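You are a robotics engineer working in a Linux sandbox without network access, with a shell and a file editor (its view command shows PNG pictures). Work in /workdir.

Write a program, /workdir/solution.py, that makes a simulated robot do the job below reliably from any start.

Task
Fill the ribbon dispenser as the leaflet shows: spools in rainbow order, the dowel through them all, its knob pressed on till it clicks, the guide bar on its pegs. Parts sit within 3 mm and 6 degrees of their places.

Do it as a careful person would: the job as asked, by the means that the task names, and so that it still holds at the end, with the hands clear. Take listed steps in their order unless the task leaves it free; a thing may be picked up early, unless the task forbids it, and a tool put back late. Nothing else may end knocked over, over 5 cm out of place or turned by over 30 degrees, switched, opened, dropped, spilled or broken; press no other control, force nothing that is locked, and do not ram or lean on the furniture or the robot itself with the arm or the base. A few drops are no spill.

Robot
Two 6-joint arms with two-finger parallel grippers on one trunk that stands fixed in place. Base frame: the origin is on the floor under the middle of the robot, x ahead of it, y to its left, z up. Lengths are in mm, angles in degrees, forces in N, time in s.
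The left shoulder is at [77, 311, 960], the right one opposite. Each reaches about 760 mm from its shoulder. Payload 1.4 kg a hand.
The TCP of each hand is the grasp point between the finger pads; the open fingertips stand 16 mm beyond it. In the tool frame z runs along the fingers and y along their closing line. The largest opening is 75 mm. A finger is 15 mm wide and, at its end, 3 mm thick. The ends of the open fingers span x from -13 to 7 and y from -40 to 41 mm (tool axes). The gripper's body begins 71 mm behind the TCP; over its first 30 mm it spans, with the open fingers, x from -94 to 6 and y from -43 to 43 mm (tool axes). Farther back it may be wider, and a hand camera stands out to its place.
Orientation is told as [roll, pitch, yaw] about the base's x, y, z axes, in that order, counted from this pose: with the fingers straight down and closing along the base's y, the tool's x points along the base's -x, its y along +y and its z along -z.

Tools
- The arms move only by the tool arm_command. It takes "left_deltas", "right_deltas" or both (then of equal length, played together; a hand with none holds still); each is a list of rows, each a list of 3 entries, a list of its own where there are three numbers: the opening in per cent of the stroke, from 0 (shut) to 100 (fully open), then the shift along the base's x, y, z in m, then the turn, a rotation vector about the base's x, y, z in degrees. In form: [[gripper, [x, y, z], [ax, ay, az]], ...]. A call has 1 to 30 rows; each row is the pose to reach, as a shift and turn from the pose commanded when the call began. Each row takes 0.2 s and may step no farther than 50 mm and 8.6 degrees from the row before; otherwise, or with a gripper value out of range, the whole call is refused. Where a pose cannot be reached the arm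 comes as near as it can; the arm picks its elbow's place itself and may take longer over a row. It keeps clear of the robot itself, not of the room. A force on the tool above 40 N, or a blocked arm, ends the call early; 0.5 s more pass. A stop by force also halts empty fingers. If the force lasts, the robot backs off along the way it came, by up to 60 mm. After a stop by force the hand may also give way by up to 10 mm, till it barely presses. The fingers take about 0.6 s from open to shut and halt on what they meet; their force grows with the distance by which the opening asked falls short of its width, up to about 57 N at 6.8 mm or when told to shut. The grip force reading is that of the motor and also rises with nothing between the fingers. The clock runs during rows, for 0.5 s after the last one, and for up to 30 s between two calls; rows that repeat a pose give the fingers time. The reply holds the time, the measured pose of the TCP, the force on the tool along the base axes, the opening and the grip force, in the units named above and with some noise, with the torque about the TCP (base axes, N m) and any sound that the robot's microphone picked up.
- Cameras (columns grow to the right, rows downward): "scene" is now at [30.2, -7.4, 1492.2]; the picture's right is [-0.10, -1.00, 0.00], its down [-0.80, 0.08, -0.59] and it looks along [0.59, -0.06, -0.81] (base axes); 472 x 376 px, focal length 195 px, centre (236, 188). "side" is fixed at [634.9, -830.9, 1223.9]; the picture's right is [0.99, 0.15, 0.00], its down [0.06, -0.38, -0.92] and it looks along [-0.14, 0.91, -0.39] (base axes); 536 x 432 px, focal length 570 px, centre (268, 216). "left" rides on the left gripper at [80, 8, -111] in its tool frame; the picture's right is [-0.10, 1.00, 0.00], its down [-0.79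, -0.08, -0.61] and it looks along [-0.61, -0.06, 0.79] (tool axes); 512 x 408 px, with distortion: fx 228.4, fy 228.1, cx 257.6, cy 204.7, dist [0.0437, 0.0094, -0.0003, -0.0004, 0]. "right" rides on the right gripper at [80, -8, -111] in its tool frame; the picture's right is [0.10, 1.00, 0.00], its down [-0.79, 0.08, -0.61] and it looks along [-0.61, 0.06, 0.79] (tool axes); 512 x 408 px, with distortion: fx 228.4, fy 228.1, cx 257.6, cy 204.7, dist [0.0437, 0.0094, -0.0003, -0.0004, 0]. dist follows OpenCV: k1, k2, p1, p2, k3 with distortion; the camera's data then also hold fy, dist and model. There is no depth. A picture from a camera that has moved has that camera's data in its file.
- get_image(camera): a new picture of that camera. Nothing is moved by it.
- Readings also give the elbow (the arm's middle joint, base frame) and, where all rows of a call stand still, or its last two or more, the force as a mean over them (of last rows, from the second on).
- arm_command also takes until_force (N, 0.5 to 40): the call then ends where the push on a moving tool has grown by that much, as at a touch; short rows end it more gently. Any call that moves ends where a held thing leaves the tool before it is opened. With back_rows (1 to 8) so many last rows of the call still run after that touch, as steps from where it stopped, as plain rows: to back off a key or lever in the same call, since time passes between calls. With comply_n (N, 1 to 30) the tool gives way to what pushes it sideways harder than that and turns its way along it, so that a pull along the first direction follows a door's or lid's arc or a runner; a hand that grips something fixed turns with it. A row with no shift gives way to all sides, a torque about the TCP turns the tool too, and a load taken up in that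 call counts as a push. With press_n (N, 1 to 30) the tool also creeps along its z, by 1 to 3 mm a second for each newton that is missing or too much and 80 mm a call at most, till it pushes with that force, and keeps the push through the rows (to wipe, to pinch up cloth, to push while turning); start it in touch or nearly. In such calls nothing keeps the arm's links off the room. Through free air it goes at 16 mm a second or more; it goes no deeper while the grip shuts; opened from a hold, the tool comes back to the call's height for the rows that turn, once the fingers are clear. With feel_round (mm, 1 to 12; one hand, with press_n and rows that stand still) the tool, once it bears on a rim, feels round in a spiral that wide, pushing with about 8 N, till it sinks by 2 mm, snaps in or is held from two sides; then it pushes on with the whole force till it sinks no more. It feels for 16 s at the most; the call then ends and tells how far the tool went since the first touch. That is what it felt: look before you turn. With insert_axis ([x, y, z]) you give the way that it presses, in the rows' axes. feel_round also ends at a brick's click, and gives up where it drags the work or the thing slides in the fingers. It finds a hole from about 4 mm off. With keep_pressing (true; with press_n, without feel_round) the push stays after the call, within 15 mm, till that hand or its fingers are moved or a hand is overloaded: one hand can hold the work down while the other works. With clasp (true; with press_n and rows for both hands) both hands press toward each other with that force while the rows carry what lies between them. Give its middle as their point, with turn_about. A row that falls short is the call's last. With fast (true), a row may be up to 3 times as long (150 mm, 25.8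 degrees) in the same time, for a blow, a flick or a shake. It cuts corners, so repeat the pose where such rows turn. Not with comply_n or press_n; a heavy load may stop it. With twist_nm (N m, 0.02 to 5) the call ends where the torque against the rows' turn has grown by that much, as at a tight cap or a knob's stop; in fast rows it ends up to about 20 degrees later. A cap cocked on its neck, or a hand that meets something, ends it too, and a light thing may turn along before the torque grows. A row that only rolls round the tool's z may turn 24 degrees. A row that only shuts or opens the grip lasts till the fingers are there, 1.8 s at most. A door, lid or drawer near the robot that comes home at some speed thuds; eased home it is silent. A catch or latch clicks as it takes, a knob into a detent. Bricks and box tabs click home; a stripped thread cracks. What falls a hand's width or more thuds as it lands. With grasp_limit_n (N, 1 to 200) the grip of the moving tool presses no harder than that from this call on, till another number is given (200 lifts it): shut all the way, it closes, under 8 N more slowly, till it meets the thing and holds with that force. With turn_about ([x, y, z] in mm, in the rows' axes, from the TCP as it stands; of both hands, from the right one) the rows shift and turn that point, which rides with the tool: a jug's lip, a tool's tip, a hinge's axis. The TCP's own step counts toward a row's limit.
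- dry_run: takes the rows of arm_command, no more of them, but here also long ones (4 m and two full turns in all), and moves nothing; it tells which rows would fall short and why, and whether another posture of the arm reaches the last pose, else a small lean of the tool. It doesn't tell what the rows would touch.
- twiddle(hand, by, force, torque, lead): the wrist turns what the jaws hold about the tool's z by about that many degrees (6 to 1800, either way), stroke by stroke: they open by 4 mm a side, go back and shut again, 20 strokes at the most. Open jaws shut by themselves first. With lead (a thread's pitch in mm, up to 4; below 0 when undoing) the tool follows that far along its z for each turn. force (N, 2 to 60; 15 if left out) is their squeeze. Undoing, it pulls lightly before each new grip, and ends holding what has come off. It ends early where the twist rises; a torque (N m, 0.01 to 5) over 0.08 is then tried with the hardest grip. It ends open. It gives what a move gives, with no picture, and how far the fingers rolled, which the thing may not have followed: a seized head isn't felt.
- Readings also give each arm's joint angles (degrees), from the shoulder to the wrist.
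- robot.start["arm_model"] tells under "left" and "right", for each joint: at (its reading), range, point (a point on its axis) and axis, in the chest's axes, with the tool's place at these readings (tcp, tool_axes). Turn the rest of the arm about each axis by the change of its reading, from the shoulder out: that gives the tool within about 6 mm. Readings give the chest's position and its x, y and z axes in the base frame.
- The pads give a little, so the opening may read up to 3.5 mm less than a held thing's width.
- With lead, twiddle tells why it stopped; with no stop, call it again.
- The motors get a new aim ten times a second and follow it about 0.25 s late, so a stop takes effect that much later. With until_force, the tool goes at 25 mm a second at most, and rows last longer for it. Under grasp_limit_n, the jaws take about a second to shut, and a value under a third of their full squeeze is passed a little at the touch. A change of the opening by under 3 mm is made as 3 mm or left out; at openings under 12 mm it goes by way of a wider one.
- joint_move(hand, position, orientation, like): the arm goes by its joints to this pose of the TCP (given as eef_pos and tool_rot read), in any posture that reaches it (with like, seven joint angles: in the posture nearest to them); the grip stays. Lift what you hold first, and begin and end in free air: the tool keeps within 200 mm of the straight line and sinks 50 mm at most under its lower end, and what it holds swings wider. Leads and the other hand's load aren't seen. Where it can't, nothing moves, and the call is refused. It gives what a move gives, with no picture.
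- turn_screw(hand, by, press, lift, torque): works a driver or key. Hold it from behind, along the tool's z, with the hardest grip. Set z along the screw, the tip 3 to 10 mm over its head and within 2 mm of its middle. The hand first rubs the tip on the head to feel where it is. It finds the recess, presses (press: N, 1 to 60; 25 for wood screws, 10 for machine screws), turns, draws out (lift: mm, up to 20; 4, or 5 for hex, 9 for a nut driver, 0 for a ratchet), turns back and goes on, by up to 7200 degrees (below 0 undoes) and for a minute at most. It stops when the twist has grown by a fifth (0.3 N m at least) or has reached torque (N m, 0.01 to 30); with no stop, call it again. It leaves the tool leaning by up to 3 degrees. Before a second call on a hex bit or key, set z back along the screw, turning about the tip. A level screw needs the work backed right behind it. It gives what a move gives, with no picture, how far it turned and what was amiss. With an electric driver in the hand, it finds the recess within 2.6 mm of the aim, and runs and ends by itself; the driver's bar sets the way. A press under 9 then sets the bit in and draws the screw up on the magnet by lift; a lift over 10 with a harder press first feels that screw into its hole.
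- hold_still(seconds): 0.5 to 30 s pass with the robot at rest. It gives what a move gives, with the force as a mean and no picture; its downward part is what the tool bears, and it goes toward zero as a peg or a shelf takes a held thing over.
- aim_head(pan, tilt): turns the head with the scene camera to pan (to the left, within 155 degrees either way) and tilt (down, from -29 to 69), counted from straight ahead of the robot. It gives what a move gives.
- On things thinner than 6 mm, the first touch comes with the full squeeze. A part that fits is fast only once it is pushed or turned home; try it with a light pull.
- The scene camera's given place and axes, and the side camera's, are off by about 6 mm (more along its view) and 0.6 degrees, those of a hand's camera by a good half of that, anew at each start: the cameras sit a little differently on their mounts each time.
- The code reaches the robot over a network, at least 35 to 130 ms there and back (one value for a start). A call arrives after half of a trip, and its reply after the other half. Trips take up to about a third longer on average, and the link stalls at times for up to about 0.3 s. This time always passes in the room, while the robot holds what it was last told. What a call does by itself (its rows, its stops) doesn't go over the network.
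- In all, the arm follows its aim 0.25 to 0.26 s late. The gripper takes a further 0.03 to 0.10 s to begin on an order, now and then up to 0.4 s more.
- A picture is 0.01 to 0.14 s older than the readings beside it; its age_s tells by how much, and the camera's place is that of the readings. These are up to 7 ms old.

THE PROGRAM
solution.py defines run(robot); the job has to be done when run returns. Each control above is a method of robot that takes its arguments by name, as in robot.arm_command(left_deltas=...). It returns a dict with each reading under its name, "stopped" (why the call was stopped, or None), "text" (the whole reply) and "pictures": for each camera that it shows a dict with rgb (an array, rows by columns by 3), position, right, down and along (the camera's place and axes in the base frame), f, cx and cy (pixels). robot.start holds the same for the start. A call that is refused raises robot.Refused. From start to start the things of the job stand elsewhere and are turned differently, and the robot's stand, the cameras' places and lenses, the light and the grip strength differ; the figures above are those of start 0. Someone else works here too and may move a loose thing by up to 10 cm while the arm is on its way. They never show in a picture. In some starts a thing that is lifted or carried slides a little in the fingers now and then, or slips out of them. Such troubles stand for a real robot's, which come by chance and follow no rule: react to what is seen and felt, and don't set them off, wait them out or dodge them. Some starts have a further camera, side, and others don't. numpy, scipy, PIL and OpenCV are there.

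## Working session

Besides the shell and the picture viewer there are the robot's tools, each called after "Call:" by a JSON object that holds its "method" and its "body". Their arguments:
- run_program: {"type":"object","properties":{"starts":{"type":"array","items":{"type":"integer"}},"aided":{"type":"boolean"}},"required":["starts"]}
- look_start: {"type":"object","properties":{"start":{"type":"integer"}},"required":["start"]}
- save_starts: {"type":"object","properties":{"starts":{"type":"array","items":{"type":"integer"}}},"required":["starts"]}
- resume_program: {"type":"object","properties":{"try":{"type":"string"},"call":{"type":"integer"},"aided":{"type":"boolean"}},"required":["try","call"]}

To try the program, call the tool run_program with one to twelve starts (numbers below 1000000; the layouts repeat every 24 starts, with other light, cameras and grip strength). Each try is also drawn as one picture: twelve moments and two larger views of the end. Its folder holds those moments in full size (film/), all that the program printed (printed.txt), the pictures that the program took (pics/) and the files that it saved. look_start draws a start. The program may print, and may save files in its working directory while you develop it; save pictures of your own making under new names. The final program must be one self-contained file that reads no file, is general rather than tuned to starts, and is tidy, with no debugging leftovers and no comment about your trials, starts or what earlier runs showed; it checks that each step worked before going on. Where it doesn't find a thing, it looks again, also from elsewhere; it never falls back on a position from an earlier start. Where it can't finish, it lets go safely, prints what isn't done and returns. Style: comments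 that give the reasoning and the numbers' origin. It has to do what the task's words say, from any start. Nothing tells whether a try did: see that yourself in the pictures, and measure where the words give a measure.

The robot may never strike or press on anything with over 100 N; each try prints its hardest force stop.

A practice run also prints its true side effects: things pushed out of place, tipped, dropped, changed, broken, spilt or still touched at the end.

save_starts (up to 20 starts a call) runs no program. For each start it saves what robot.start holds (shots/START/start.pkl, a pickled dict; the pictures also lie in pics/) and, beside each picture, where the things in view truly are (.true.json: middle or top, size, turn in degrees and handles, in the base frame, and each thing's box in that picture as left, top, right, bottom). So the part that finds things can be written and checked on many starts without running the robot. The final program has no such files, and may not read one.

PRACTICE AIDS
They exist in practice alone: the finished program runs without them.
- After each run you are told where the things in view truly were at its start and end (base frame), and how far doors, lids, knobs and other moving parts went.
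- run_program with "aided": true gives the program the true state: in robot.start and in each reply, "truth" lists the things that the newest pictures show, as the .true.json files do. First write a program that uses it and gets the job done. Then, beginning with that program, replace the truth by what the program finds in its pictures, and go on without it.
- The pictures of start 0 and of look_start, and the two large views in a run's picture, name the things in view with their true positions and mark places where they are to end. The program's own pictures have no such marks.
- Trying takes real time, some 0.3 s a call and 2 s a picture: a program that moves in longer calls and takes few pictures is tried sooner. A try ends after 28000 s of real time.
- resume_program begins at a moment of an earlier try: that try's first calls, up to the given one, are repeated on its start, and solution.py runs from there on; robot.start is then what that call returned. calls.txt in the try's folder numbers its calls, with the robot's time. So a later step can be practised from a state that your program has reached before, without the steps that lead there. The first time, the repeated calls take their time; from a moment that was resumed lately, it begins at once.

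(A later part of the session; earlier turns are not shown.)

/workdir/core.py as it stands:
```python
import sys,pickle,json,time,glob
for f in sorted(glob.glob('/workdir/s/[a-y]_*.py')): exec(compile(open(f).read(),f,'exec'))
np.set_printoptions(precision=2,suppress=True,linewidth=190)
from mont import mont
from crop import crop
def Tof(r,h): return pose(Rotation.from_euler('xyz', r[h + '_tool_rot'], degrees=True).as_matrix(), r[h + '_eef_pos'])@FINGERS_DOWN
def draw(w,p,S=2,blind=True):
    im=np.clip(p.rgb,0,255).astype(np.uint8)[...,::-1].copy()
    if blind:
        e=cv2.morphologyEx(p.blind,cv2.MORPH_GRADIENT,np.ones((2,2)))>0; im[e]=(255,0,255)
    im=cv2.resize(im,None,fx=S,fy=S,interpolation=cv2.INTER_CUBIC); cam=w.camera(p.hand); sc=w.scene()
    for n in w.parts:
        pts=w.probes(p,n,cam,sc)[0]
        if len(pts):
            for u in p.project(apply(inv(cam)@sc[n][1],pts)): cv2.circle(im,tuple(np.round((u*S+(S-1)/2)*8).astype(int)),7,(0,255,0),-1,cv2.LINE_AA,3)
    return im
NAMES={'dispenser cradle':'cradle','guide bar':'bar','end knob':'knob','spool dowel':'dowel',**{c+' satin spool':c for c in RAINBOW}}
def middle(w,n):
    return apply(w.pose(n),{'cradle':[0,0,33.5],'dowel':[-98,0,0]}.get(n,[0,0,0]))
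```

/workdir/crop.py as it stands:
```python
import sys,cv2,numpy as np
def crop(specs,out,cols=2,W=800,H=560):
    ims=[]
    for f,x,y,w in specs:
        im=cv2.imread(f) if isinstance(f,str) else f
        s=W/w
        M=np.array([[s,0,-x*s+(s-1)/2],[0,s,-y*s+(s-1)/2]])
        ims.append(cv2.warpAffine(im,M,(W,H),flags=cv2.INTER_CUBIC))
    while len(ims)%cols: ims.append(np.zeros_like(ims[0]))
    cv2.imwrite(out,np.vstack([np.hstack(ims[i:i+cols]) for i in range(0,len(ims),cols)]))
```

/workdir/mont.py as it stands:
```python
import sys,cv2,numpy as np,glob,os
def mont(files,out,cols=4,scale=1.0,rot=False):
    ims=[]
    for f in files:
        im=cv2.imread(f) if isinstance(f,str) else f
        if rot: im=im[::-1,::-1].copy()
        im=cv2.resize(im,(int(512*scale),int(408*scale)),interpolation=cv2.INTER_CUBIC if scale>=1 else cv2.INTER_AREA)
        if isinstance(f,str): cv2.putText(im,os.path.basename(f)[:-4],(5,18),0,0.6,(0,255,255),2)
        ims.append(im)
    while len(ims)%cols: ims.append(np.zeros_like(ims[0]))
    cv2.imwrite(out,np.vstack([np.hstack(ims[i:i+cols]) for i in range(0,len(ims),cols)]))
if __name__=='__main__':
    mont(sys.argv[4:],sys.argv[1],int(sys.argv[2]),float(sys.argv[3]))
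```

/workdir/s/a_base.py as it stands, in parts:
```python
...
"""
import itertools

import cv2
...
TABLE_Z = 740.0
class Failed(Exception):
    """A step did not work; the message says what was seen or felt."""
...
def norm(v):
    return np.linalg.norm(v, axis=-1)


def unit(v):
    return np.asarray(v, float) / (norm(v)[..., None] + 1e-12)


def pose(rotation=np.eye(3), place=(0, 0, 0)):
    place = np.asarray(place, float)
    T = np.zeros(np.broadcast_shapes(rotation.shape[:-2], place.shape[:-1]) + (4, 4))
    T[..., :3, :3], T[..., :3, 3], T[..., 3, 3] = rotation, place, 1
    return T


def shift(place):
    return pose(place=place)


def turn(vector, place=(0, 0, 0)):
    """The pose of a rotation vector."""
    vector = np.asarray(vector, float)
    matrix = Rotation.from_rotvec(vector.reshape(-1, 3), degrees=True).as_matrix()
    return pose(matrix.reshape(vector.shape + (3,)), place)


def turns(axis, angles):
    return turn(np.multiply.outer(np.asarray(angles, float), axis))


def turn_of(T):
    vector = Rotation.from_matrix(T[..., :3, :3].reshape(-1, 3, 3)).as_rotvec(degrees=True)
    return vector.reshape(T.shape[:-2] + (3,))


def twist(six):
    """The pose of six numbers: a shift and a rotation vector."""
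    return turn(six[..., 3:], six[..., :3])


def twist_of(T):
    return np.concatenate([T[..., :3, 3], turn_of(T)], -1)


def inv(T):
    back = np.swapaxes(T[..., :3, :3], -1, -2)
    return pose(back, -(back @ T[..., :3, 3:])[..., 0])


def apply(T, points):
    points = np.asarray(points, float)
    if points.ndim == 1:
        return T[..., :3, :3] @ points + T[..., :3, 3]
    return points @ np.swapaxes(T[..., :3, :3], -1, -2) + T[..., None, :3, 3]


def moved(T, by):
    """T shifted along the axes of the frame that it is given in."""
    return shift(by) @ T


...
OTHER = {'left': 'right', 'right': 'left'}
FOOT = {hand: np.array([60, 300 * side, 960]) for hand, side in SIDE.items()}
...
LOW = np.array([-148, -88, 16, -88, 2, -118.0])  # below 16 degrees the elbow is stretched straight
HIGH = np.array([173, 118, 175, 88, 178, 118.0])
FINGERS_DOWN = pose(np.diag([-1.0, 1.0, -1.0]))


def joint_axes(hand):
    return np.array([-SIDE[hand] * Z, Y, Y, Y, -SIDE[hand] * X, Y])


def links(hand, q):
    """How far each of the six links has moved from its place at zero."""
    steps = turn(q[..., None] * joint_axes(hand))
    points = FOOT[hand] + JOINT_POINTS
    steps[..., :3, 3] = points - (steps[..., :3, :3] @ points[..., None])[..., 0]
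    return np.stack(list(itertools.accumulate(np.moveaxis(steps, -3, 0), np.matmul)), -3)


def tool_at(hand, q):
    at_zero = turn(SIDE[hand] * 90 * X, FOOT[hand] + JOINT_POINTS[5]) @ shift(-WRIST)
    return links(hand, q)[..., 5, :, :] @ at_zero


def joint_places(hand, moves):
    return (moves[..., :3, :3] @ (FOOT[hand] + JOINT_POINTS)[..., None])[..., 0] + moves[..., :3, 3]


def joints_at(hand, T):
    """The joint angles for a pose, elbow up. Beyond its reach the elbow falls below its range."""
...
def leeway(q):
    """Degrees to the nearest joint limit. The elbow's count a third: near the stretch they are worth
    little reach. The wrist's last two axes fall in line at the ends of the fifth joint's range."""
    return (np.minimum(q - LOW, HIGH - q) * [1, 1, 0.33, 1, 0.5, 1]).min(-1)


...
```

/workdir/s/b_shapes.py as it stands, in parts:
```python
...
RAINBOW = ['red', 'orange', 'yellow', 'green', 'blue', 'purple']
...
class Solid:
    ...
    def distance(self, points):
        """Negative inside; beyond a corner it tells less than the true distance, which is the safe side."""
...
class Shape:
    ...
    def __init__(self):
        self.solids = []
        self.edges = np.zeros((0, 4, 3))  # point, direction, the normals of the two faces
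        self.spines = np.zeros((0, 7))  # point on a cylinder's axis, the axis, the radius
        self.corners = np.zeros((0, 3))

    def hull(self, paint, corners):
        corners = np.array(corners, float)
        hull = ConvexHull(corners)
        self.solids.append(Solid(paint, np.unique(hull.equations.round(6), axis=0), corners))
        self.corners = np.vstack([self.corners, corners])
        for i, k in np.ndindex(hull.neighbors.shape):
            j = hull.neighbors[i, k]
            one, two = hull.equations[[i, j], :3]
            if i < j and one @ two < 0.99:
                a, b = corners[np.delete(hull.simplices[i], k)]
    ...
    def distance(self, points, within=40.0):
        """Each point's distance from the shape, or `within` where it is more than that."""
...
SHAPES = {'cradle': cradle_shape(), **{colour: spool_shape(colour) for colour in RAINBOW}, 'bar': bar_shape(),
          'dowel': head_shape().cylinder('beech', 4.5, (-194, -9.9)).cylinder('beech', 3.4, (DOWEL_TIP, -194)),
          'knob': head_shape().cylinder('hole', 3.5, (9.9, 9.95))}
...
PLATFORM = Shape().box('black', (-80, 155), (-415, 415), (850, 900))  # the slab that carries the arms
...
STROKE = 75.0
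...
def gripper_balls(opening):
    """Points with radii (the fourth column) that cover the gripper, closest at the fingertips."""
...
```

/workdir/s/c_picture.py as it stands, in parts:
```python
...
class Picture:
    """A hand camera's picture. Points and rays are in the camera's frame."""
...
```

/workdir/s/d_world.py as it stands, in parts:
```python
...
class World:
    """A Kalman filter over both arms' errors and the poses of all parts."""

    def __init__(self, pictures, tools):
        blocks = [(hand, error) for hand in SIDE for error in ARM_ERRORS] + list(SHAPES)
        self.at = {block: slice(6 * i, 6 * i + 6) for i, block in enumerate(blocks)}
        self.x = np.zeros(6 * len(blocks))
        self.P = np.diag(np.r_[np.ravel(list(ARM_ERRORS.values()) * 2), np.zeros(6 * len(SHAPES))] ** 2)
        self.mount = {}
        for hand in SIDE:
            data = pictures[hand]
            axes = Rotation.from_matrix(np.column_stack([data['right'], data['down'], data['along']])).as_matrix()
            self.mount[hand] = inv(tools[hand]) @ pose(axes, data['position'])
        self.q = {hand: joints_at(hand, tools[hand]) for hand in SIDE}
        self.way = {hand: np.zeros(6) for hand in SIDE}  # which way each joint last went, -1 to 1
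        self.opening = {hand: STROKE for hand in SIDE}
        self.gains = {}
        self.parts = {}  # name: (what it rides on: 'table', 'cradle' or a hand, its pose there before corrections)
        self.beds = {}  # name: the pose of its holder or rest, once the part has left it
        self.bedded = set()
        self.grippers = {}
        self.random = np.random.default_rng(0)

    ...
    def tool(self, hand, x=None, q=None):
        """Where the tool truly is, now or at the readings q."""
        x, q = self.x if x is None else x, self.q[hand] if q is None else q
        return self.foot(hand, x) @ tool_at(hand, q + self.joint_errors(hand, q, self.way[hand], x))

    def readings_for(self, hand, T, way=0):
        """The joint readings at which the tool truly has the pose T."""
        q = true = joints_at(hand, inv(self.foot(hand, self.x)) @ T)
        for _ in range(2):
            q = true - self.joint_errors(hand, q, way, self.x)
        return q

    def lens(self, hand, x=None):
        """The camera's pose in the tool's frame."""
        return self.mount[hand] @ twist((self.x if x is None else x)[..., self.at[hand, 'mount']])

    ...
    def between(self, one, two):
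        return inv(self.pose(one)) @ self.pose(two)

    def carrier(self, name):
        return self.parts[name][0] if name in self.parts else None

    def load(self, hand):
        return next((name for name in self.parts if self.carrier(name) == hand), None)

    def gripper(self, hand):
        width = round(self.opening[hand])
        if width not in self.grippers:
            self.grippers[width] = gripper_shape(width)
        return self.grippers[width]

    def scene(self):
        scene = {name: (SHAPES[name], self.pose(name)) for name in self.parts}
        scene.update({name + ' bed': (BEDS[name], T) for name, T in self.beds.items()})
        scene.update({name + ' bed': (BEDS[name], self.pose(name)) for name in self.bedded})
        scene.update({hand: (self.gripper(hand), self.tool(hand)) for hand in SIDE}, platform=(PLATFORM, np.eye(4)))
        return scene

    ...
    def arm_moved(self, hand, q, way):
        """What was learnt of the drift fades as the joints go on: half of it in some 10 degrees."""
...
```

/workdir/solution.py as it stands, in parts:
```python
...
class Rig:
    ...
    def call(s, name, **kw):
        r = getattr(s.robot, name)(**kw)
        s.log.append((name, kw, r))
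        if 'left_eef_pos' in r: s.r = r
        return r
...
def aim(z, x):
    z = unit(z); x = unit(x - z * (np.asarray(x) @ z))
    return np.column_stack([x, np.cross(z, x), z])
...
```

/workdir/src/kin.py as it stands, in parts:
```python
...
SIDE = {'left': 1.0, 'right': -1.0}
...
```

View /workdir/pics/g.png

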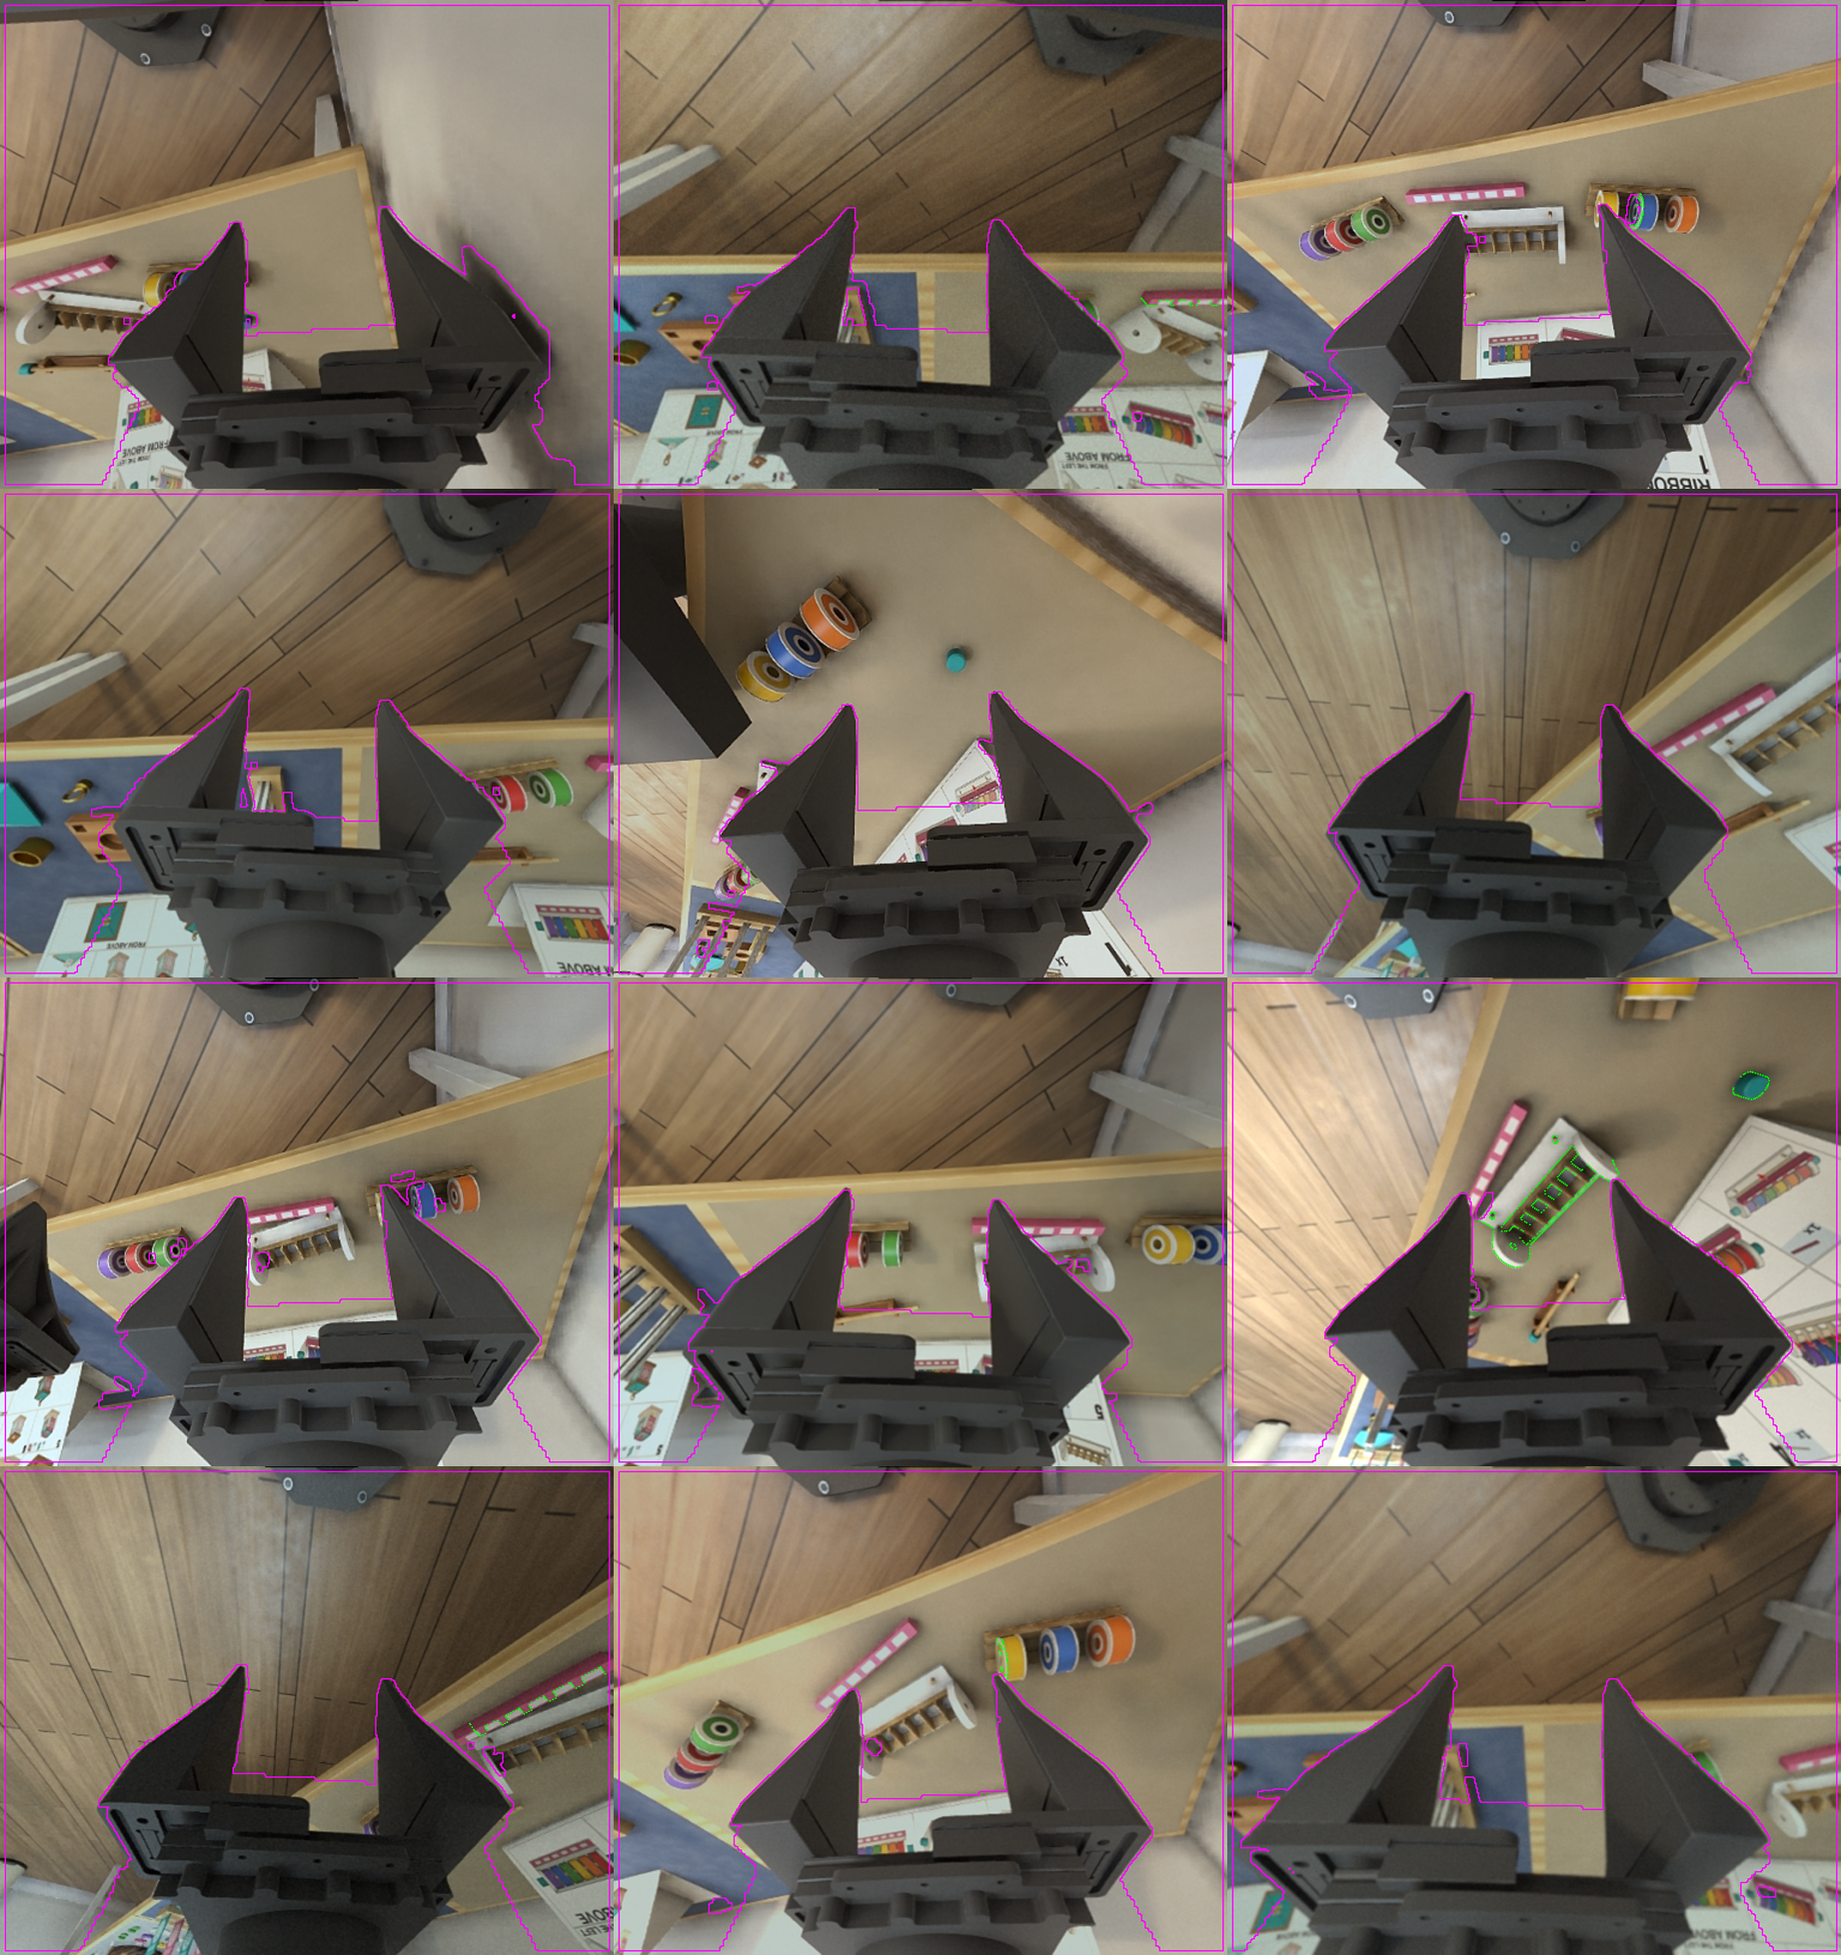

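View /workdir/start0/pics/000_side.png

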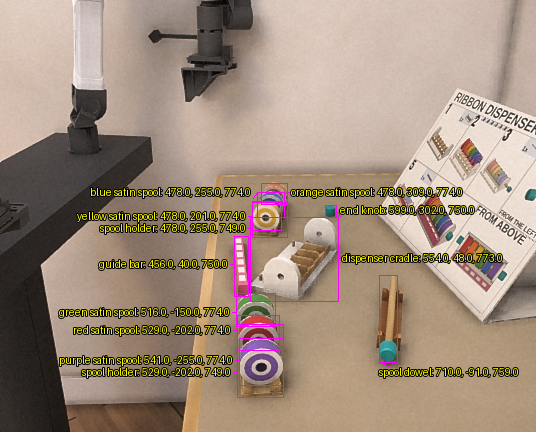

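```bash
cd /workdir && cat > t2.py <<'E'
from core import *
log=pickle.load(open('runs/008_start0/log.pkl','rb'))
for n,kw,r in log:
    if 'tag' in r and r['tag'] in('','pre','ramp0.1','ramp0.3','ramp1','stair'):
        if r['tag']=='pre': continue
        print('%-8s'%r['tag'],*[joints_at(h,Tof(r,h))-r['cmd'][h] for h in SIDE], *[(Tof(r,h)-tool_at(h,r['cmd'][h]))[:3,3] for h in SIDE])
r=log[0][2]
for h in SIDE: print(joints_at(h,Tof(r,h)),r[h+'_joint angles'],np.abs(tool_at(h,joints_at(h,Tof(r,h)))-Tof(r,h)).max())
print(log[-3][2]['text'][:1500] if 'text' in log[-3][2] else '')
print([r for n,k,r in log if n=='arm_command'][-1]['text'])
E
python3 t2.py | awk 'NR<3 || (NR%3==0) || NR>58'
```

```text
         [-0.32 -0.22 -0.19  0.77  0.06 -0.41] [-0.47 -0.64  1.24 -0.54 -0.47 -0.46] [-2.13  3.35  1.78] [-2.52 -3.38 -1.71]
stair    [ 0.16  0.82 -0.71  0.52  0.41  0.21] [ 0.12  0.63 -0.47  0.65  0.18  0.33] [ 0.26 -0.48 -4.39] [-0.89  0.41 -2.79]
stair    [ 0.22  0.74 -0.77  0.54  0.51  0.25] [ 0.12  0.7  -0.48  0.66  0.22  0.33] [ 0.55 -0.82 -3.35] [-0.87  0.3  -3.17]
stair    [ 0.1   0.4   0.07 -0.1   0.2  -0.02] [ 0.11  0.25  0.18 -0.14  0.24  0.07] [-0.19 -0.41 -4.05] [-0.39  0.17 -2.51]
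stair    [ 0.19  0.56 -0.06 -0.01  0.36  0.08] [ 0.06  0.5  -0.17  0.26  0.3   0.03] [-0.11 -0.9  -5.05] [-0.4  -0.46 -2.84]
stair    [ 0.27  0.12  0.57 -0.51  0.5   0.3 ] [ 0.19  0.55 -0.16  0.23  0.38  0.2 ] [-0.33 -1.49 -3.95] [-0.52  0.41 -3.28]
stair    [ 0.39  0.46  0.2  -0.14  0.74  0.44] [ 0.18  0.36 -0.17  0.11  0.22  0.05] [-0.43 -2.08 -5.55] [ 0.08  0.88 -1.72]
stair    [ 0.35  0.4   0.17 -0.21  0.62  0.32] [ 0.13  0.22  0.03 -0.02  0.17  0.09] [-0.03 -1.87 -4.65] [-0.23  0.55 -1.67]
stair    [ 0.37  0.57 -0.4   0.42  0.72  0.37] [ 0.12  0.43 -0.13  0.13  0.33  0.19] [-0.22 -1.86 -3.95] [-0.12  0.13 -2.41]
stair    [0.2  0.1  0.16 0.05 0.31 0.03] [ 0.11  0.33 -0.16  0.21  0.27  0.12] [-0.82 -1.19 -2.12] [-0.29  0.12 -1.7 ]
stair    [ 0.15 -0.04  0.21  0.22  0.19 -0.1 ] [0.01 0.15 0.01 0.03 0.11 0.01] [-1.63 -1.   -1.42] [-0.19 -0.26 -1.15]
stair    [ 0.   -0.37  0.4  -0.06 -0.06 -0.27] [-0.14 -0.06  0.2  -0.16 -0.12 -0.23] [-1.13 -0.11  1.08] [ 0.01 -0.93 -0.5 ]
stair    [-0.08 -0.17 -0.18  0.38  0.07 -0.19] [-0.24 -0.27  0.41 -0.3  -0.28 -0.46] [-0.63  1.08  1.98] [-0.18 -1.5  -0.06]
stair    [-0.1  -0.44  0.22 -0.1  -0.12 -0.24] [-0.25 -0.45  0.63 -0.52 -0.4  -0.49] [-0.22  0.77  2.98] [-0.27 -1.27  0.28]
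stair    [-0.16 -0.58  0.7  -0.57 -0.16 -0.31] [-0.03 -0.55  0.82 -0.65 -0.02 -0.09] [-0.3   1.26  2.08] [-0.86 -0.44  0.32]
stair    [-0.24 -0.16 -0.08 -0.08 -0.15 -0.2 ] [-0.28 -0.19  0.15 -0.17 -0.15 -0.12] [0.63 2.05 2.08] [ 0.36 -1.81  0.65]
stair    [-0.21 -0.47  0.34 -0.41 -0.28 -0.29] [-0.14 -0.31  0.32 -0.4  -0.3  -0.19] [0.47 1.45 3.08] [ 0.38 -0.28  0.79]
stair    [-0.22 -0.63  0.65 -0.66 -0.36 -0.41] [-0.2  -0.31  0.26 -0.17 -0.39 -0.44] [0.32 1.44 3.17] [-0.09 -0.85  0.82]
stair    [-0.19 -0.65  0.71 -0.68 -0.28 -0.22] [-0.11 -0.4   0.25 -0.2  -0.12 -0.13] [0.18 1.22 2.97] [-0.06 -0.62  1.75]
stair    [-0.09 -0.68  0.8  -0.71 -0.17  0.03] [-0.06 -0.41  0.46 -0.4  -0.13 -0.15] [0.04 0.41 2.76] [-0.22 -0.29  0.88]
stair    [-0.35 -0.8   1.06 -0.95 -0.47 -0.29] [-0.21 -0.18  0.05  0.01 -0.31 -0.37] [-0.09  2.2   2.76] [ 0.12 -1.06  0.9 ]
stair    [-0.45 -0.62  0.9  -0.93 -0.63 -0.38] [-0.2  -0.23  0.14 -0.08 -0.38 -0.48] [0.27 2.86 2.08] [ 0.08 -0.84  0.85]
ramp0.1  [-0.22 -0.39  0.29 -0.3  -0.31 -0.11] [-0.32 -0.32  0.5  -0.54 -0.46 -0.35] [0.17 1.35 2.48] [ 0.38 -1.38 -0.01]
ramp0.1  [-0.29 -0.4   0.61 -0.59 -0.5  -0.25] [-0.3  -0.44  0.51 -0.16 -0.23 -0.21] [-0.03  1.55  1.28] [-1.12 -2.18  0.49]
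ramp0.1  [-0.23 -0.44  0.87 -0.69 -0.29 -0.19] [-0.42 -0.61  0.59 -0.53 -0.6  -0.39] [-0.63  1.45  0.08] [ 0.08 -1.88  1.49]
ramp0.1  [ 0.16  0.35  0.15 -0.12  0.15  0.29] [0.23 0.2  0.1  0.07 0.36 0.25] [-0.43 -1.35 -4.02] [-1.02  0.72 -1.91]
ramp0.1  [ 0.16  0.33  0.02 -0.11  0.54  0.34] [ 0.22  0.48 -0.09  0.1   0.32 -0.08] [ 0.17 -0.25 -3.22] [-0.22  0.72 -2.91]
ramp0.1  [ 0.15  0.15  0.63 -0.68  0.51  0.41] [ 0.18  0.26  0.18 -0.16  0.08 -0.04] [-0.03 -0.35 -4.32] [-0.42  1.12 -2.71]
ramp0.3  [-0.13 -0.18  0.25 -0.41 -0.02 -0.13] [-0.11 -0.4   0.66 -0.63 -0.2  -0.29] [0.67 1.35 0.78] [-0.12 -0.58 -0.01]
ramp0.3  [-0.18 -0.75  0.94 -0.93 -0.08 -0.21] [-0.37 -0.22  0.24 -0.23 -0.44 -0.22] [0.27 1.65 2.78] [ 0.28 -1.78  0.29]
ramp0.3  [-0.31 -0.26  0.33 -0.71 -0.11 -0.22] [-0.09 -0.48  0.73 -0.62 -0.24 -0.06] [1.47 2.95 1.58] [-0.62 -0.28  0.09]
ramp0.3  [ 0.13  0.25  0.28 -0.28  0.31  0.15] [ 0.19  0.34  0.12 -0.12  0.21  0.25] [-0.23 -0.45 -3.72] [-0.42  1.02 -2.91]
ramp0.3  [ 0.08  0.26  0.56 -0.26  0.18  0.06] [ 0.25  0.48 -0.04  0.11  0.46  0.23] [-1.53 -0.45 -5.42] [-0.62  0.72 -3.11]
ramp0.3  [ 0.03  0.42  0.23 -0.06  0.26  0.37] [ 0.24  0.49 -0.48  0.48  0.19  0.28] [-1.03  0.05 -5.22] [-0.22  1.52 -1.41]
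ramp1    [-0.26 -0.86  1.11 -0.87 -0.2  -0.35] [ 0.04 -0.66  0.81 -0.54 -0.05 -0.16] [-0.63  2.15  2.68] [-1.22  0.02  1.09]
ramp1    [-0.31 -0.72  0.7  -0.78 -0.35 -0.5 ] [-0.16 -0.67  0.97 -0.67 -0.18 -0.24] [0.57 2.45 3.78] [-1.22 -1.28  0.29]
ramp1    [-0.27 -0.16  0.01 -0.57 -0.13 -0.29] [-0.05 -0.45  0.59 -0.26 -0.17  0.04] [2.17 2.65 2.38] [-1.42 -0.28  0.29]
ramp1    [-0.19  0.71  0.11 -0.13  0.23 -0.  ] [ 0.2   0.44 -0.2   0.31  0.22  0.21] [-0.63  2.45 -7.12] [-0.72  0.92 -2.41]
ramp1    [-0.    0.57 -0.11  0.15  0.34 -0.02] [ 0.13  0.34 -0.17  0.02  0.22  0.2 ] [-0.63  0.95 -5.02] [ 0.38  0.62 -1.51]
ramp1    [0.19 0.73 0.02 0.08 0.55 0.43] [ 0.01  0.84 -0.81  0.66  0.23 -0.  ] [-0.93 -0.65 -7.22] [ 0.78 -0.38 -2.31]
[-33.75   4.85 103.58  71.21  90.72 -33.66] [-33.8, 4.9, 0.0, 103.6, 71.1, 90.7, -33.7] 9.663381206337363e-13
[-32.57   5.13 103.27  71.14  90.54 -32.47] [-32.6, 5.1, 0.0, 103.3, 71.1, 90.5, -32.5] 7.958078640513122e-13
taken
clock: 237.8
left_eef_pos: [586.5, 122.7, 870.6]
left_tool_rot: [31.2, -16.6, -116.7]
left_wrist_force: [0.2, -1.0, -0.7]
left_torque: [0.01, -0.01, 0.02]
left_opening: 0.0
left_gripper_force: 43.3
left_joint angles: [17.3, 40.8, 0.0, 80.4, 28.8, 71.0, -89.6]
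left_elbow: [244.0, 243.1, 1159.8]
right_eef_pos: [298.8, -400.7, 957.9]
right_tool_rot: [-0.2, 0.1, 0.6]
right_wrist_force: [-0.4, 0.1, -0.8]
right_torque: [-0.02, 0.01, 0.0]
right_opening: 74.9
right_gripper_force: 0.0
right_joint angles: [-19.4, 6.3, 0.0, 103.0, 70.7, 90.2, -20.0]
right_elbow: [105.9, -315.9, 1222.0]
left joints allow a turn about the tool's z of: [20.0, -210.0]
chest position: [-0.2, -0.0, 960.0]
chest axes: [[1.0, 0.0, 0.0], [0.0, 1.0, 0.0], [0.0, 0.0, 1.0]]
head pan, tilt: [-5.5, 54.0]
```

```bash
cd /workdir && python3 - <<'E'
import re
s=open('s/d_world.py').read()
old=s[s.index("        self.mount = {}\n"):s.index("        self.q = {hand: joints_at")]
s=s.replace(old,"")
s=s.replace("def __init__(self, pictures, tools):","def __init__(self, tools):")
s=s.replace("self.mount[hand] @ twist","LENS[hand] @ twist")
open('s/d_world.py','w').write(s)
s=open('s/a_base.py').read()
s=s.replace("FINGERS_DOWN = pose(np.diag([-1.0, 1.0, -1.0]))\n","""FINGERS_DOWN = pose(np.diag([-1.0, 1.0, -1.0]))
# The hand cameras' given places and axes (right, down, along), in the tool frame.
LENS = {hand: turn(5.6 * side * Z, [80.3, 8 * side, -111.1]) @ turn(-37.75 * Y) @ turn(90 * Z) for hand, side in SIDE.items()}
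# Friction holds each joint so many degrees behind its command (measured by moving to and fro).
LAG = np.array([0.22, 0.38, 0.25, 0.22, 0.3, 0.22])
""")
open('s/a_base.py','w').write(s)
E
python3 -c "
from core import *
np.set_printoptions(precision=4)
print(LENS['left'].T)"
cat > s/e_rig.py <<'E'
# ------------------------------------------------------------------------------------------ rig

class Dropped(Failed):
    """A part has left the fingers."""


class Rig:
    """The robot's calls. Paths are given as joint readings; every reply goes into the world."""

    def __init__(self, robot):
        self.robot, self.reply = robot, robot.start
        self.aim = {hand: self.reading(hand) for hand in SIDE}  # the commanded pose, which no reply tells
        self.grip = {hand: STROKE for hand in SIDE}
        self.world = World(self.aim)
        self.pictures = {hand: Picture(hand, robot.start['pictures'][hand]) for hand in SIDE}

    def reading(self, hand):
        rotation = Rotation.from_euler('xyz', self.reply[hand + '_tool_rot'], degrees=True).as_matrix()
        return pose(rotation, self.reply[hand + '_eef_pos']) @ FINGERS_DOWN

    def force(self, hand):
        return np.array(self.reply.get(hand + '_mean force', self.reply[hand + '_wrist_force']))

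    def lead(self, hand, path):
        """Commands that run ahead of a path by the joints' lag, and the way each joint goes last."""
        way, commands = self.world.way[hand], []
        for step, q in zip(np.diff(path, axis=0, prepend=[self.world.q[hand]]), path):
            way = np.clip(way + step / 0.12, -1, 1)
            commands.append(q + LAG * way)
        return tool_at(hand, np.array(commands)), way

    def command(self, aims, ways, **options):
        """One call. `aims` holds a stack of poses for each hand that takes part."""
        count, rows = max(map(len, aims.values())), {}
        for hand, poses in aims.items():
            poses = poses[np.minimum(np.arange(count), len(poses) - 1)]
            shifts, spins = (poses - self.aim[hand])[:, :3, 3] / 1000, turn_of(poses @ inv(self.aim[hand]))
            rows[hand + '_deltas'] = [[100 * self.grip[hand] / STROKE, a.tolist(), b.tolist()] for a, b in zip(shifts, spins)]
        try:
            self.reply = self.robot.arm_command(**rows, **options)
        except self.robot.Refused as refusal:
            raise Failed(f'a move was refused: {refusal}') from None
        for hand in SIDE:
            self.world.arm_moved(hand, joints_at(hand, self.reading(hand)), ways.get(hand, self.world.way[hand]))
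            self.world.opening[hand] = self.reply[hand + '_opening']
        for hand, poses in aims.items():
            self.aim[hand] = poses[-1]
            if self.reply['stopped'] or 'press_n' in options:
                self.aim[hand] = tool_at(hand, self.world.q[hand] + LAG * self.world.way[hand])
        return self.reply['stopped']

    def follow(self, hand, path, **options):
        """Leads a hand along a path. Returns why it was stopped, if it was."""
        while len(path):
            part, path = path[:29], path[29:]
            commands, way = self.lead(hand, part)
            stopped = self.command({hand: commands[[*range(len(part)), -1]]}, {hand: way}, **options)
            if stopped:
                return stopped
        return None

    def set_grip(self, hand, opening, **options):
        self.grip[hand] = min(opening, STROKE)
        self.command({hand: self.aim[hand][None]}, {}, **options)
        return self.world.opening[hand]

    def picture(self, hand):
        self.pictures[hand] = Picture(hand, self.robot.get_image(camera=hand)['pictures'][hand])
        return self.pictures[hand]


E
cat > s/f_room.py <<'E'
# ----------------------------------------------------------------------------------------- room

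ROOMY = 40.0  # clearances are told up to this much


def arm_balls(hand, q):
    """Balls along the upper arm and the forearm."""
    places = joint_places(hand, links(hand, q))
    centres = [places[..., i, :] + t * (places[..., i + 1, :] - places[..., i, :])
               for i, steps in ((1, (0.3, 0.55, 0.8)), (2, (0, 0.25, 0.5, 0.75)), (3, (0, 1))) for t in steps]
    return np.stack(centres, -2), np.full(len(centres), 45.0)


def paced(hand, path, mm=38.0, degrees=7.0):
    """Rows along a finely sampled path, evenly fast but for a soft start and end."""
    poses = tool_at(hand, path)
    steps = np.maximum(norm(np.diff(poses[:, :3, 3], axis=0)) / mm, norm(turn_of(inv(poses[:-1]) @ poses[1:])) / degrees)
    along = np.r_[0, np.cumsum(steps + 1e-9)]
    count = int(np.ceil(along[-1] + 1)) if along[-1] > 1 else 1
    pace = np.minimum(np.minimum(np.arange(count) + 1, count - np.arange(count)), 2)
    return np.transpose([np.interp(along[-1] * np.cumsum(pace) / pace.sum(), along, joint) for joint in path.T])


def line(start, end, count):
    """Poses on the straight way from one pose to another."""
    steps = np.linspace(0, 1, count)[:, None]
    return start @ twist(steps * twist_of(inv(start) @ end))


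class Room:
    """What the hands may not touch, and ways around it."""

    def __init__(self, world):
        self.world = world
        # The room's walls, the leaflet and other people's things have no model. The hands keep to the
        # convex space around what is surely free: where they began, the front of the robot well above
        # the table, and the space around the parts, which widens upward as the leaflet leans back.
        began = np.vstack([apply(world.tool(hand), gripper_balls(STROKE)[:, :3]) for hand in SIDE])
        own = [(x, y, z) for x, z in ((-150, TABLE_Z), (480, TABLE_Z + 190)) for y in (-380, 380)]
        self.free, self.walls = np.vstack([began, own]), None
        self.widen(began, 30, 30)

    def widen(self, points, low=50, high=150):
        ring = turns(Z, range(0, 360, 45))[:, :3, 0]
        more = [(points[:, None] + low * ring - 20 * Z).reshape(-1, 3), (points[:, None] + high * ring + 180 * Z).reshape(-1, 3)]
        corners = np.vstack([self.free, *more])
        hull = ConvexHull(np.vstack([corners, corners * [1, 1, 0] + 2000 * Z]))
        self.free, self.walls = hull.points[hull.vertices], np.unique(hull.equations.round(4), axis=0)

    def balls(self, hand, T, opening, load):
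        """Centres and radii that cover a gripper and its load, given as (name, pose in the tool's frame)."""
        balls = gripper_balls(opening)
        if load:
            corners = apply(load[1], SHAPES[load[0]].skin)
            balls = np.vstack([balls, np.c_[corners, np.zeros(len(corners))]])
        return apply(T, balls[:, :3]), balls[:, 3]

    def held(self, hand):
        name = self.world.load(hand)
        return name and (name, self.world.between(hand, name))

    def clearance(self, hand, T, opening, load=None, ignore=()):
        """The least distance from anything, for each of a stack of tool poses."""
        world, other = self.world, OTHER[hand]
        centres, radii = self.balls(hand, T, opening, load)
        arm, arm_radii = arm_balls(hand, joints_at(hand, T))
        gaps = [centres[..., 2] - radii - TABLE_Z, PLATFORM.distance(centres, 99.0) - radii - 10,
                ROOMY / 2 - (centres[:, ::4] @ self.walls[:, :3].T + self.walls[:, 3]).max(-1) - radii[::4]]
        for name, (shape, place) in world.scene().items():
            if name not in (*ignore, *SIDE, 'platform') and world.carrier(name) != hand and not (load and name == load[0]):
                gaps.append(shape.distance(apply(inv(place), centres), ROOMY + 40) - radii)
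        if other not in ignore:
            gaps.append(world.gripper(other).distance(apply(inv(world.tool(other)), centres), ROOMY + 40) - radii)
            gaps.append(world.gripper(other).distance(apply(inv(world.tool(other)), arm), ROOMY + 60) - arm_radii - 15)
            for centre, radius in zip(*arm_balls(other, world.q[other])):
                gaps += [norm(centres - centre) - radii - radius - 15, norm(arm - centre) - arm_radii - radius - 15]
        return np.minimum(np.min([gap.min(-1) for gap in gaps], 0), ROOMY)

    def clearance_at(self, hand, q, ignore=()):
        return self.clearance(hand, self.world.tool(hand, q=q), self.world.opening[hand], self.held(hand), ignore)

    def route(self, hand, goal):
        """A path to the readings `goal`: straight in the joints, or by way of higher or random places."""
        world, start = self.world, self.world.q[hand]

        def raised(q, by):
            T = world.tool(hand, q=q)
            return np.clip(world.readings_for(hand, moved(T, by * Z + unit(FOOT[hand] - T[:3, 3]) * [by / 3, by / 3, 0])), LOW, HIGH)

        detours = [[], *([raised(start, a), raised(goal, b)] for a, b in ((30, 30), (70, 0), (0, 70), (70, 70), (140, 140)))]
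        for _ in range(60):
            via = np.clip((start + goal) / 2 + world.random.normal(size=6) * 30, LOW + 5, HIGH - 5)
            detours.append([raised(start, 50), via, raised(goal, 50)])
        ends, best, best_gap = self.clearance_at(hand, np.array([start, goal])), None, -np.inf
        for detour in detours:
            stops = [start, *detour, goal]
            path = np.vstack([np.linspace(a, b, int(np.abs(b - a).max() / 2) + 2) for a, b in zip(stops, stops[1:])])
            # Near its ends a path needs no more room than the ends have.
            places = tool_at(hand, path)[:, :3, 3]
            need = np.minimum(20, np.min([ends[i] - 2 + 0.3 * norm(places - places[i]) for i in (0, -1)], 0))
            gap = (self.clearance_at(hand, path) - need).min()
            if gap > best_gap:
                best, best_gap = path, gap
            if gap >= 0:
                break
        if best_gap < -8:
            raise Failed(f'the {hand} hand has no free way')
        return paced(hand, best)

    def views(self, hand, target, near, far):
        """Free postures in which the target stands in the part of the picture that the fingers leave clear."""
        world, count = self.world, 12000
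        aside = world.random.uniform([-0.5, -0.35, 1], [-0.1, 0.35, 1], (count, 3))
        sight = LENS[hand][:3, 3] + unit(aside) * world.random.uniform(near, far, (count, 1))
        T = pose(Rotation.random(count, world.random).as_matrix(), target) @ shift(-sight)
        T = T[(T[:, 2, 2] < 0.1) & (leeway(joints_at(hand, T)) > 3)]
        q = world.readings_for(hand, T)
        q = q[leeway(q) > 3][:400]
        return q[self.clearance_at(hand, q) > 25] if len(q) else q


E
python3 - <<'E'
s=open('/workdir/s/b_shapes.py').read()
s=s.replace("""        self.corners = np.zeros((0, 3))

    def hull""","""        self.corners = np.zeros((0, 3))

    @functools.cached_property
    def skin(self):
        \"\"\"Points on the surface, one in each cube of 7 mm.\"\"\"
        sides = [self.spines[:, :3] + self.spines[:, 6:] * np.cross(self.spines[:, 3:6], way) for way in (Y, -Y, Z, -Z)]
        points = np.vstack([self.edges[:, 0], *sides])
        points = points[self.distance(points) > -0.1]
        return points[np.unique(points // 7, axis=0, return_index=True)[1]]

    def hull""")
open('/workdir/s/b_shapes.py','w').write(s)
s=open('/workdir/s/a_base.py').read()
s=s.replace("import itertools\n","import functools\nimport itertools\n")
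open('/workdir/s/a_base.py','w').write(s)
E
cat > build.py <<'E'
import glob,sys
extra=sys.argv[1:]
src=''.join(open(f).read() for f in sorted(glob.glob('/workdir/s/[a-y]_*.py')))
src+=''.join('\n\n'+open(f).read() for f in extra) if extra else open('/workdir/s/z_run.py').read()
open('/workdir/solution.py','w').write(src.rstrip('\n')+'\n'); compile(src,'solution.py','exec'); print(src.count('\n'),'lines')
E
mkdir -p x; cat > x/log.py <<'E'
import pickle,time
class Logged:
    def __init__(s,robot):
        s.r=robot; s.start=robot.start; s.Refused=robot.Refused; s.log=[('start',{},robot.start)]
    def __getattr__(s,n):
        def f(**kw):
            r=getattr(s.r,n)(**kw); s.log.append((n,kw,r)); return r
        return f
    def save(s): pickle.dump(s.log,open('log.pkl','wb'))
np.set_printoptions(precision=2,suppress=True,linewidth=190)
NAMES={'dispenser cradle':'cradle','guide bar':'bar','end knob':'knob','spool dowel':'dowel',**{c+' satin spool':c for c in RAINBOW}}
E
cat > x/collect.py <<'E'
def run(robot):
    robot=Logged(robot); rig=Rig(robot); w=rig.world; room=Room(w); t0=time.time()
    try:
        tr={NAMES[t['name']]:np.array(t['centre']) for t in robot.start['truth'] if t['name'] in NAMES}
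        print(tr.keys())
        room.widen(np.array(list(tr.values()))+[0,0,70],0,100)
        for hand in SIDE:
            home=w.q[hand].copy()
            names=list(tr); w.random.shuffle(names); n=0
            for name in names:
                q=room.views(hand,tr[name],*((300,480) if n<3 else (200,350)))
                if not len(q): continue
                q=q[np.argsort(norm(q-w.q[hand]))]
                low=room.balls(hand,w.tool(hand,q=q),75,None); q=q[(low[0][...,2]-low[1]).min(-1)>865]
                if not len(q): continue
                print(hand,name,len(q),q[0],time.time()-t0)
                st=rig.follow(hand,room.route(hand,q[0])); rig.picture(hand); n+=1
                if st: print(st)
                if n>=6: break
            rig.follow(hand,room.route(hand,home))
    finally: robot.save()
E
python3 build.py x/log.py x/collect.py
cat > t2.py <<'E'
from core import *
r=pickle.load(open('shots/0/start.pkl','rb'))
w=World({h:Tof(r,h) for h in SIDE}); room=Room(w)
room.widen(np.array([[554,48,840],[710,-91,840.]]),0,100); print(len(room.walls),{n:len(s.skin) for n,s in SHAPES.items()},len(gripper_balls(75)))
for h in SIDE:
    print(room.clearance_at(h,w.q[h][None]))
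    t0=time.time(); q=room.views(h,np.array([554,48,773.]),300,480); print(len(q),time.time()-t0)
    t0=time.time(); p=room.route(h,q[0]); print(p.shape,time.time()-t0); T=tool_at(h,np.vstack([w.q[h],p])); print(norm(np.diff(T[:,:3,3],axis=0)),norm(turn_of(inv(T[:-1])@T[1:])))
E
python3 t2.py
```

```text
[[  -0.0976    0.9952    0.        0.    ]
 [  -0.7869   -0.0772   -0.6122    0.    ]
 [  -0.6093   -0.0597    0.7907    0.    ]
 [  80.3       8.     -111.1       1.    ]]
1152 lines
43 {'cradle': 611, 'red': 128, 'orange': 128, 'yellow': 128, 'green': 128, 'blue': 128, 'purple': 128, 'bar': 176, 'dowel': 118, 'knob': 32} 242
[40.]
231 0.20055127143859863
(14, 6) 0.3995215892791748
[18.04 36.07 36.08 36.09 36.07 36.09 36.07 36.08 36.08 36.08 36.08 36.08 36.08 18.05] [2.24 4.33 4.19 4.09 4.02 3.98 3.96 3.97 3.99 4.02 4.06 4.12 4.18 2.12]
[40.]
248 0.17250728607177734
(18, 6) 0.38796520233154297
[10.03 21.   22.35 23.77 25.24 26.77 28.35 29.98 31.65 33.36 35.09 36.8  37.32 37.33 37.33 37.33 37.33 18.68] [3.44 6.88 6.88 6.88 6.88 6.88 6.88 6.88 6.88 6.88 6.88 6.87 6.65 6.37 6.12 5.9  5.7  2.78]
```

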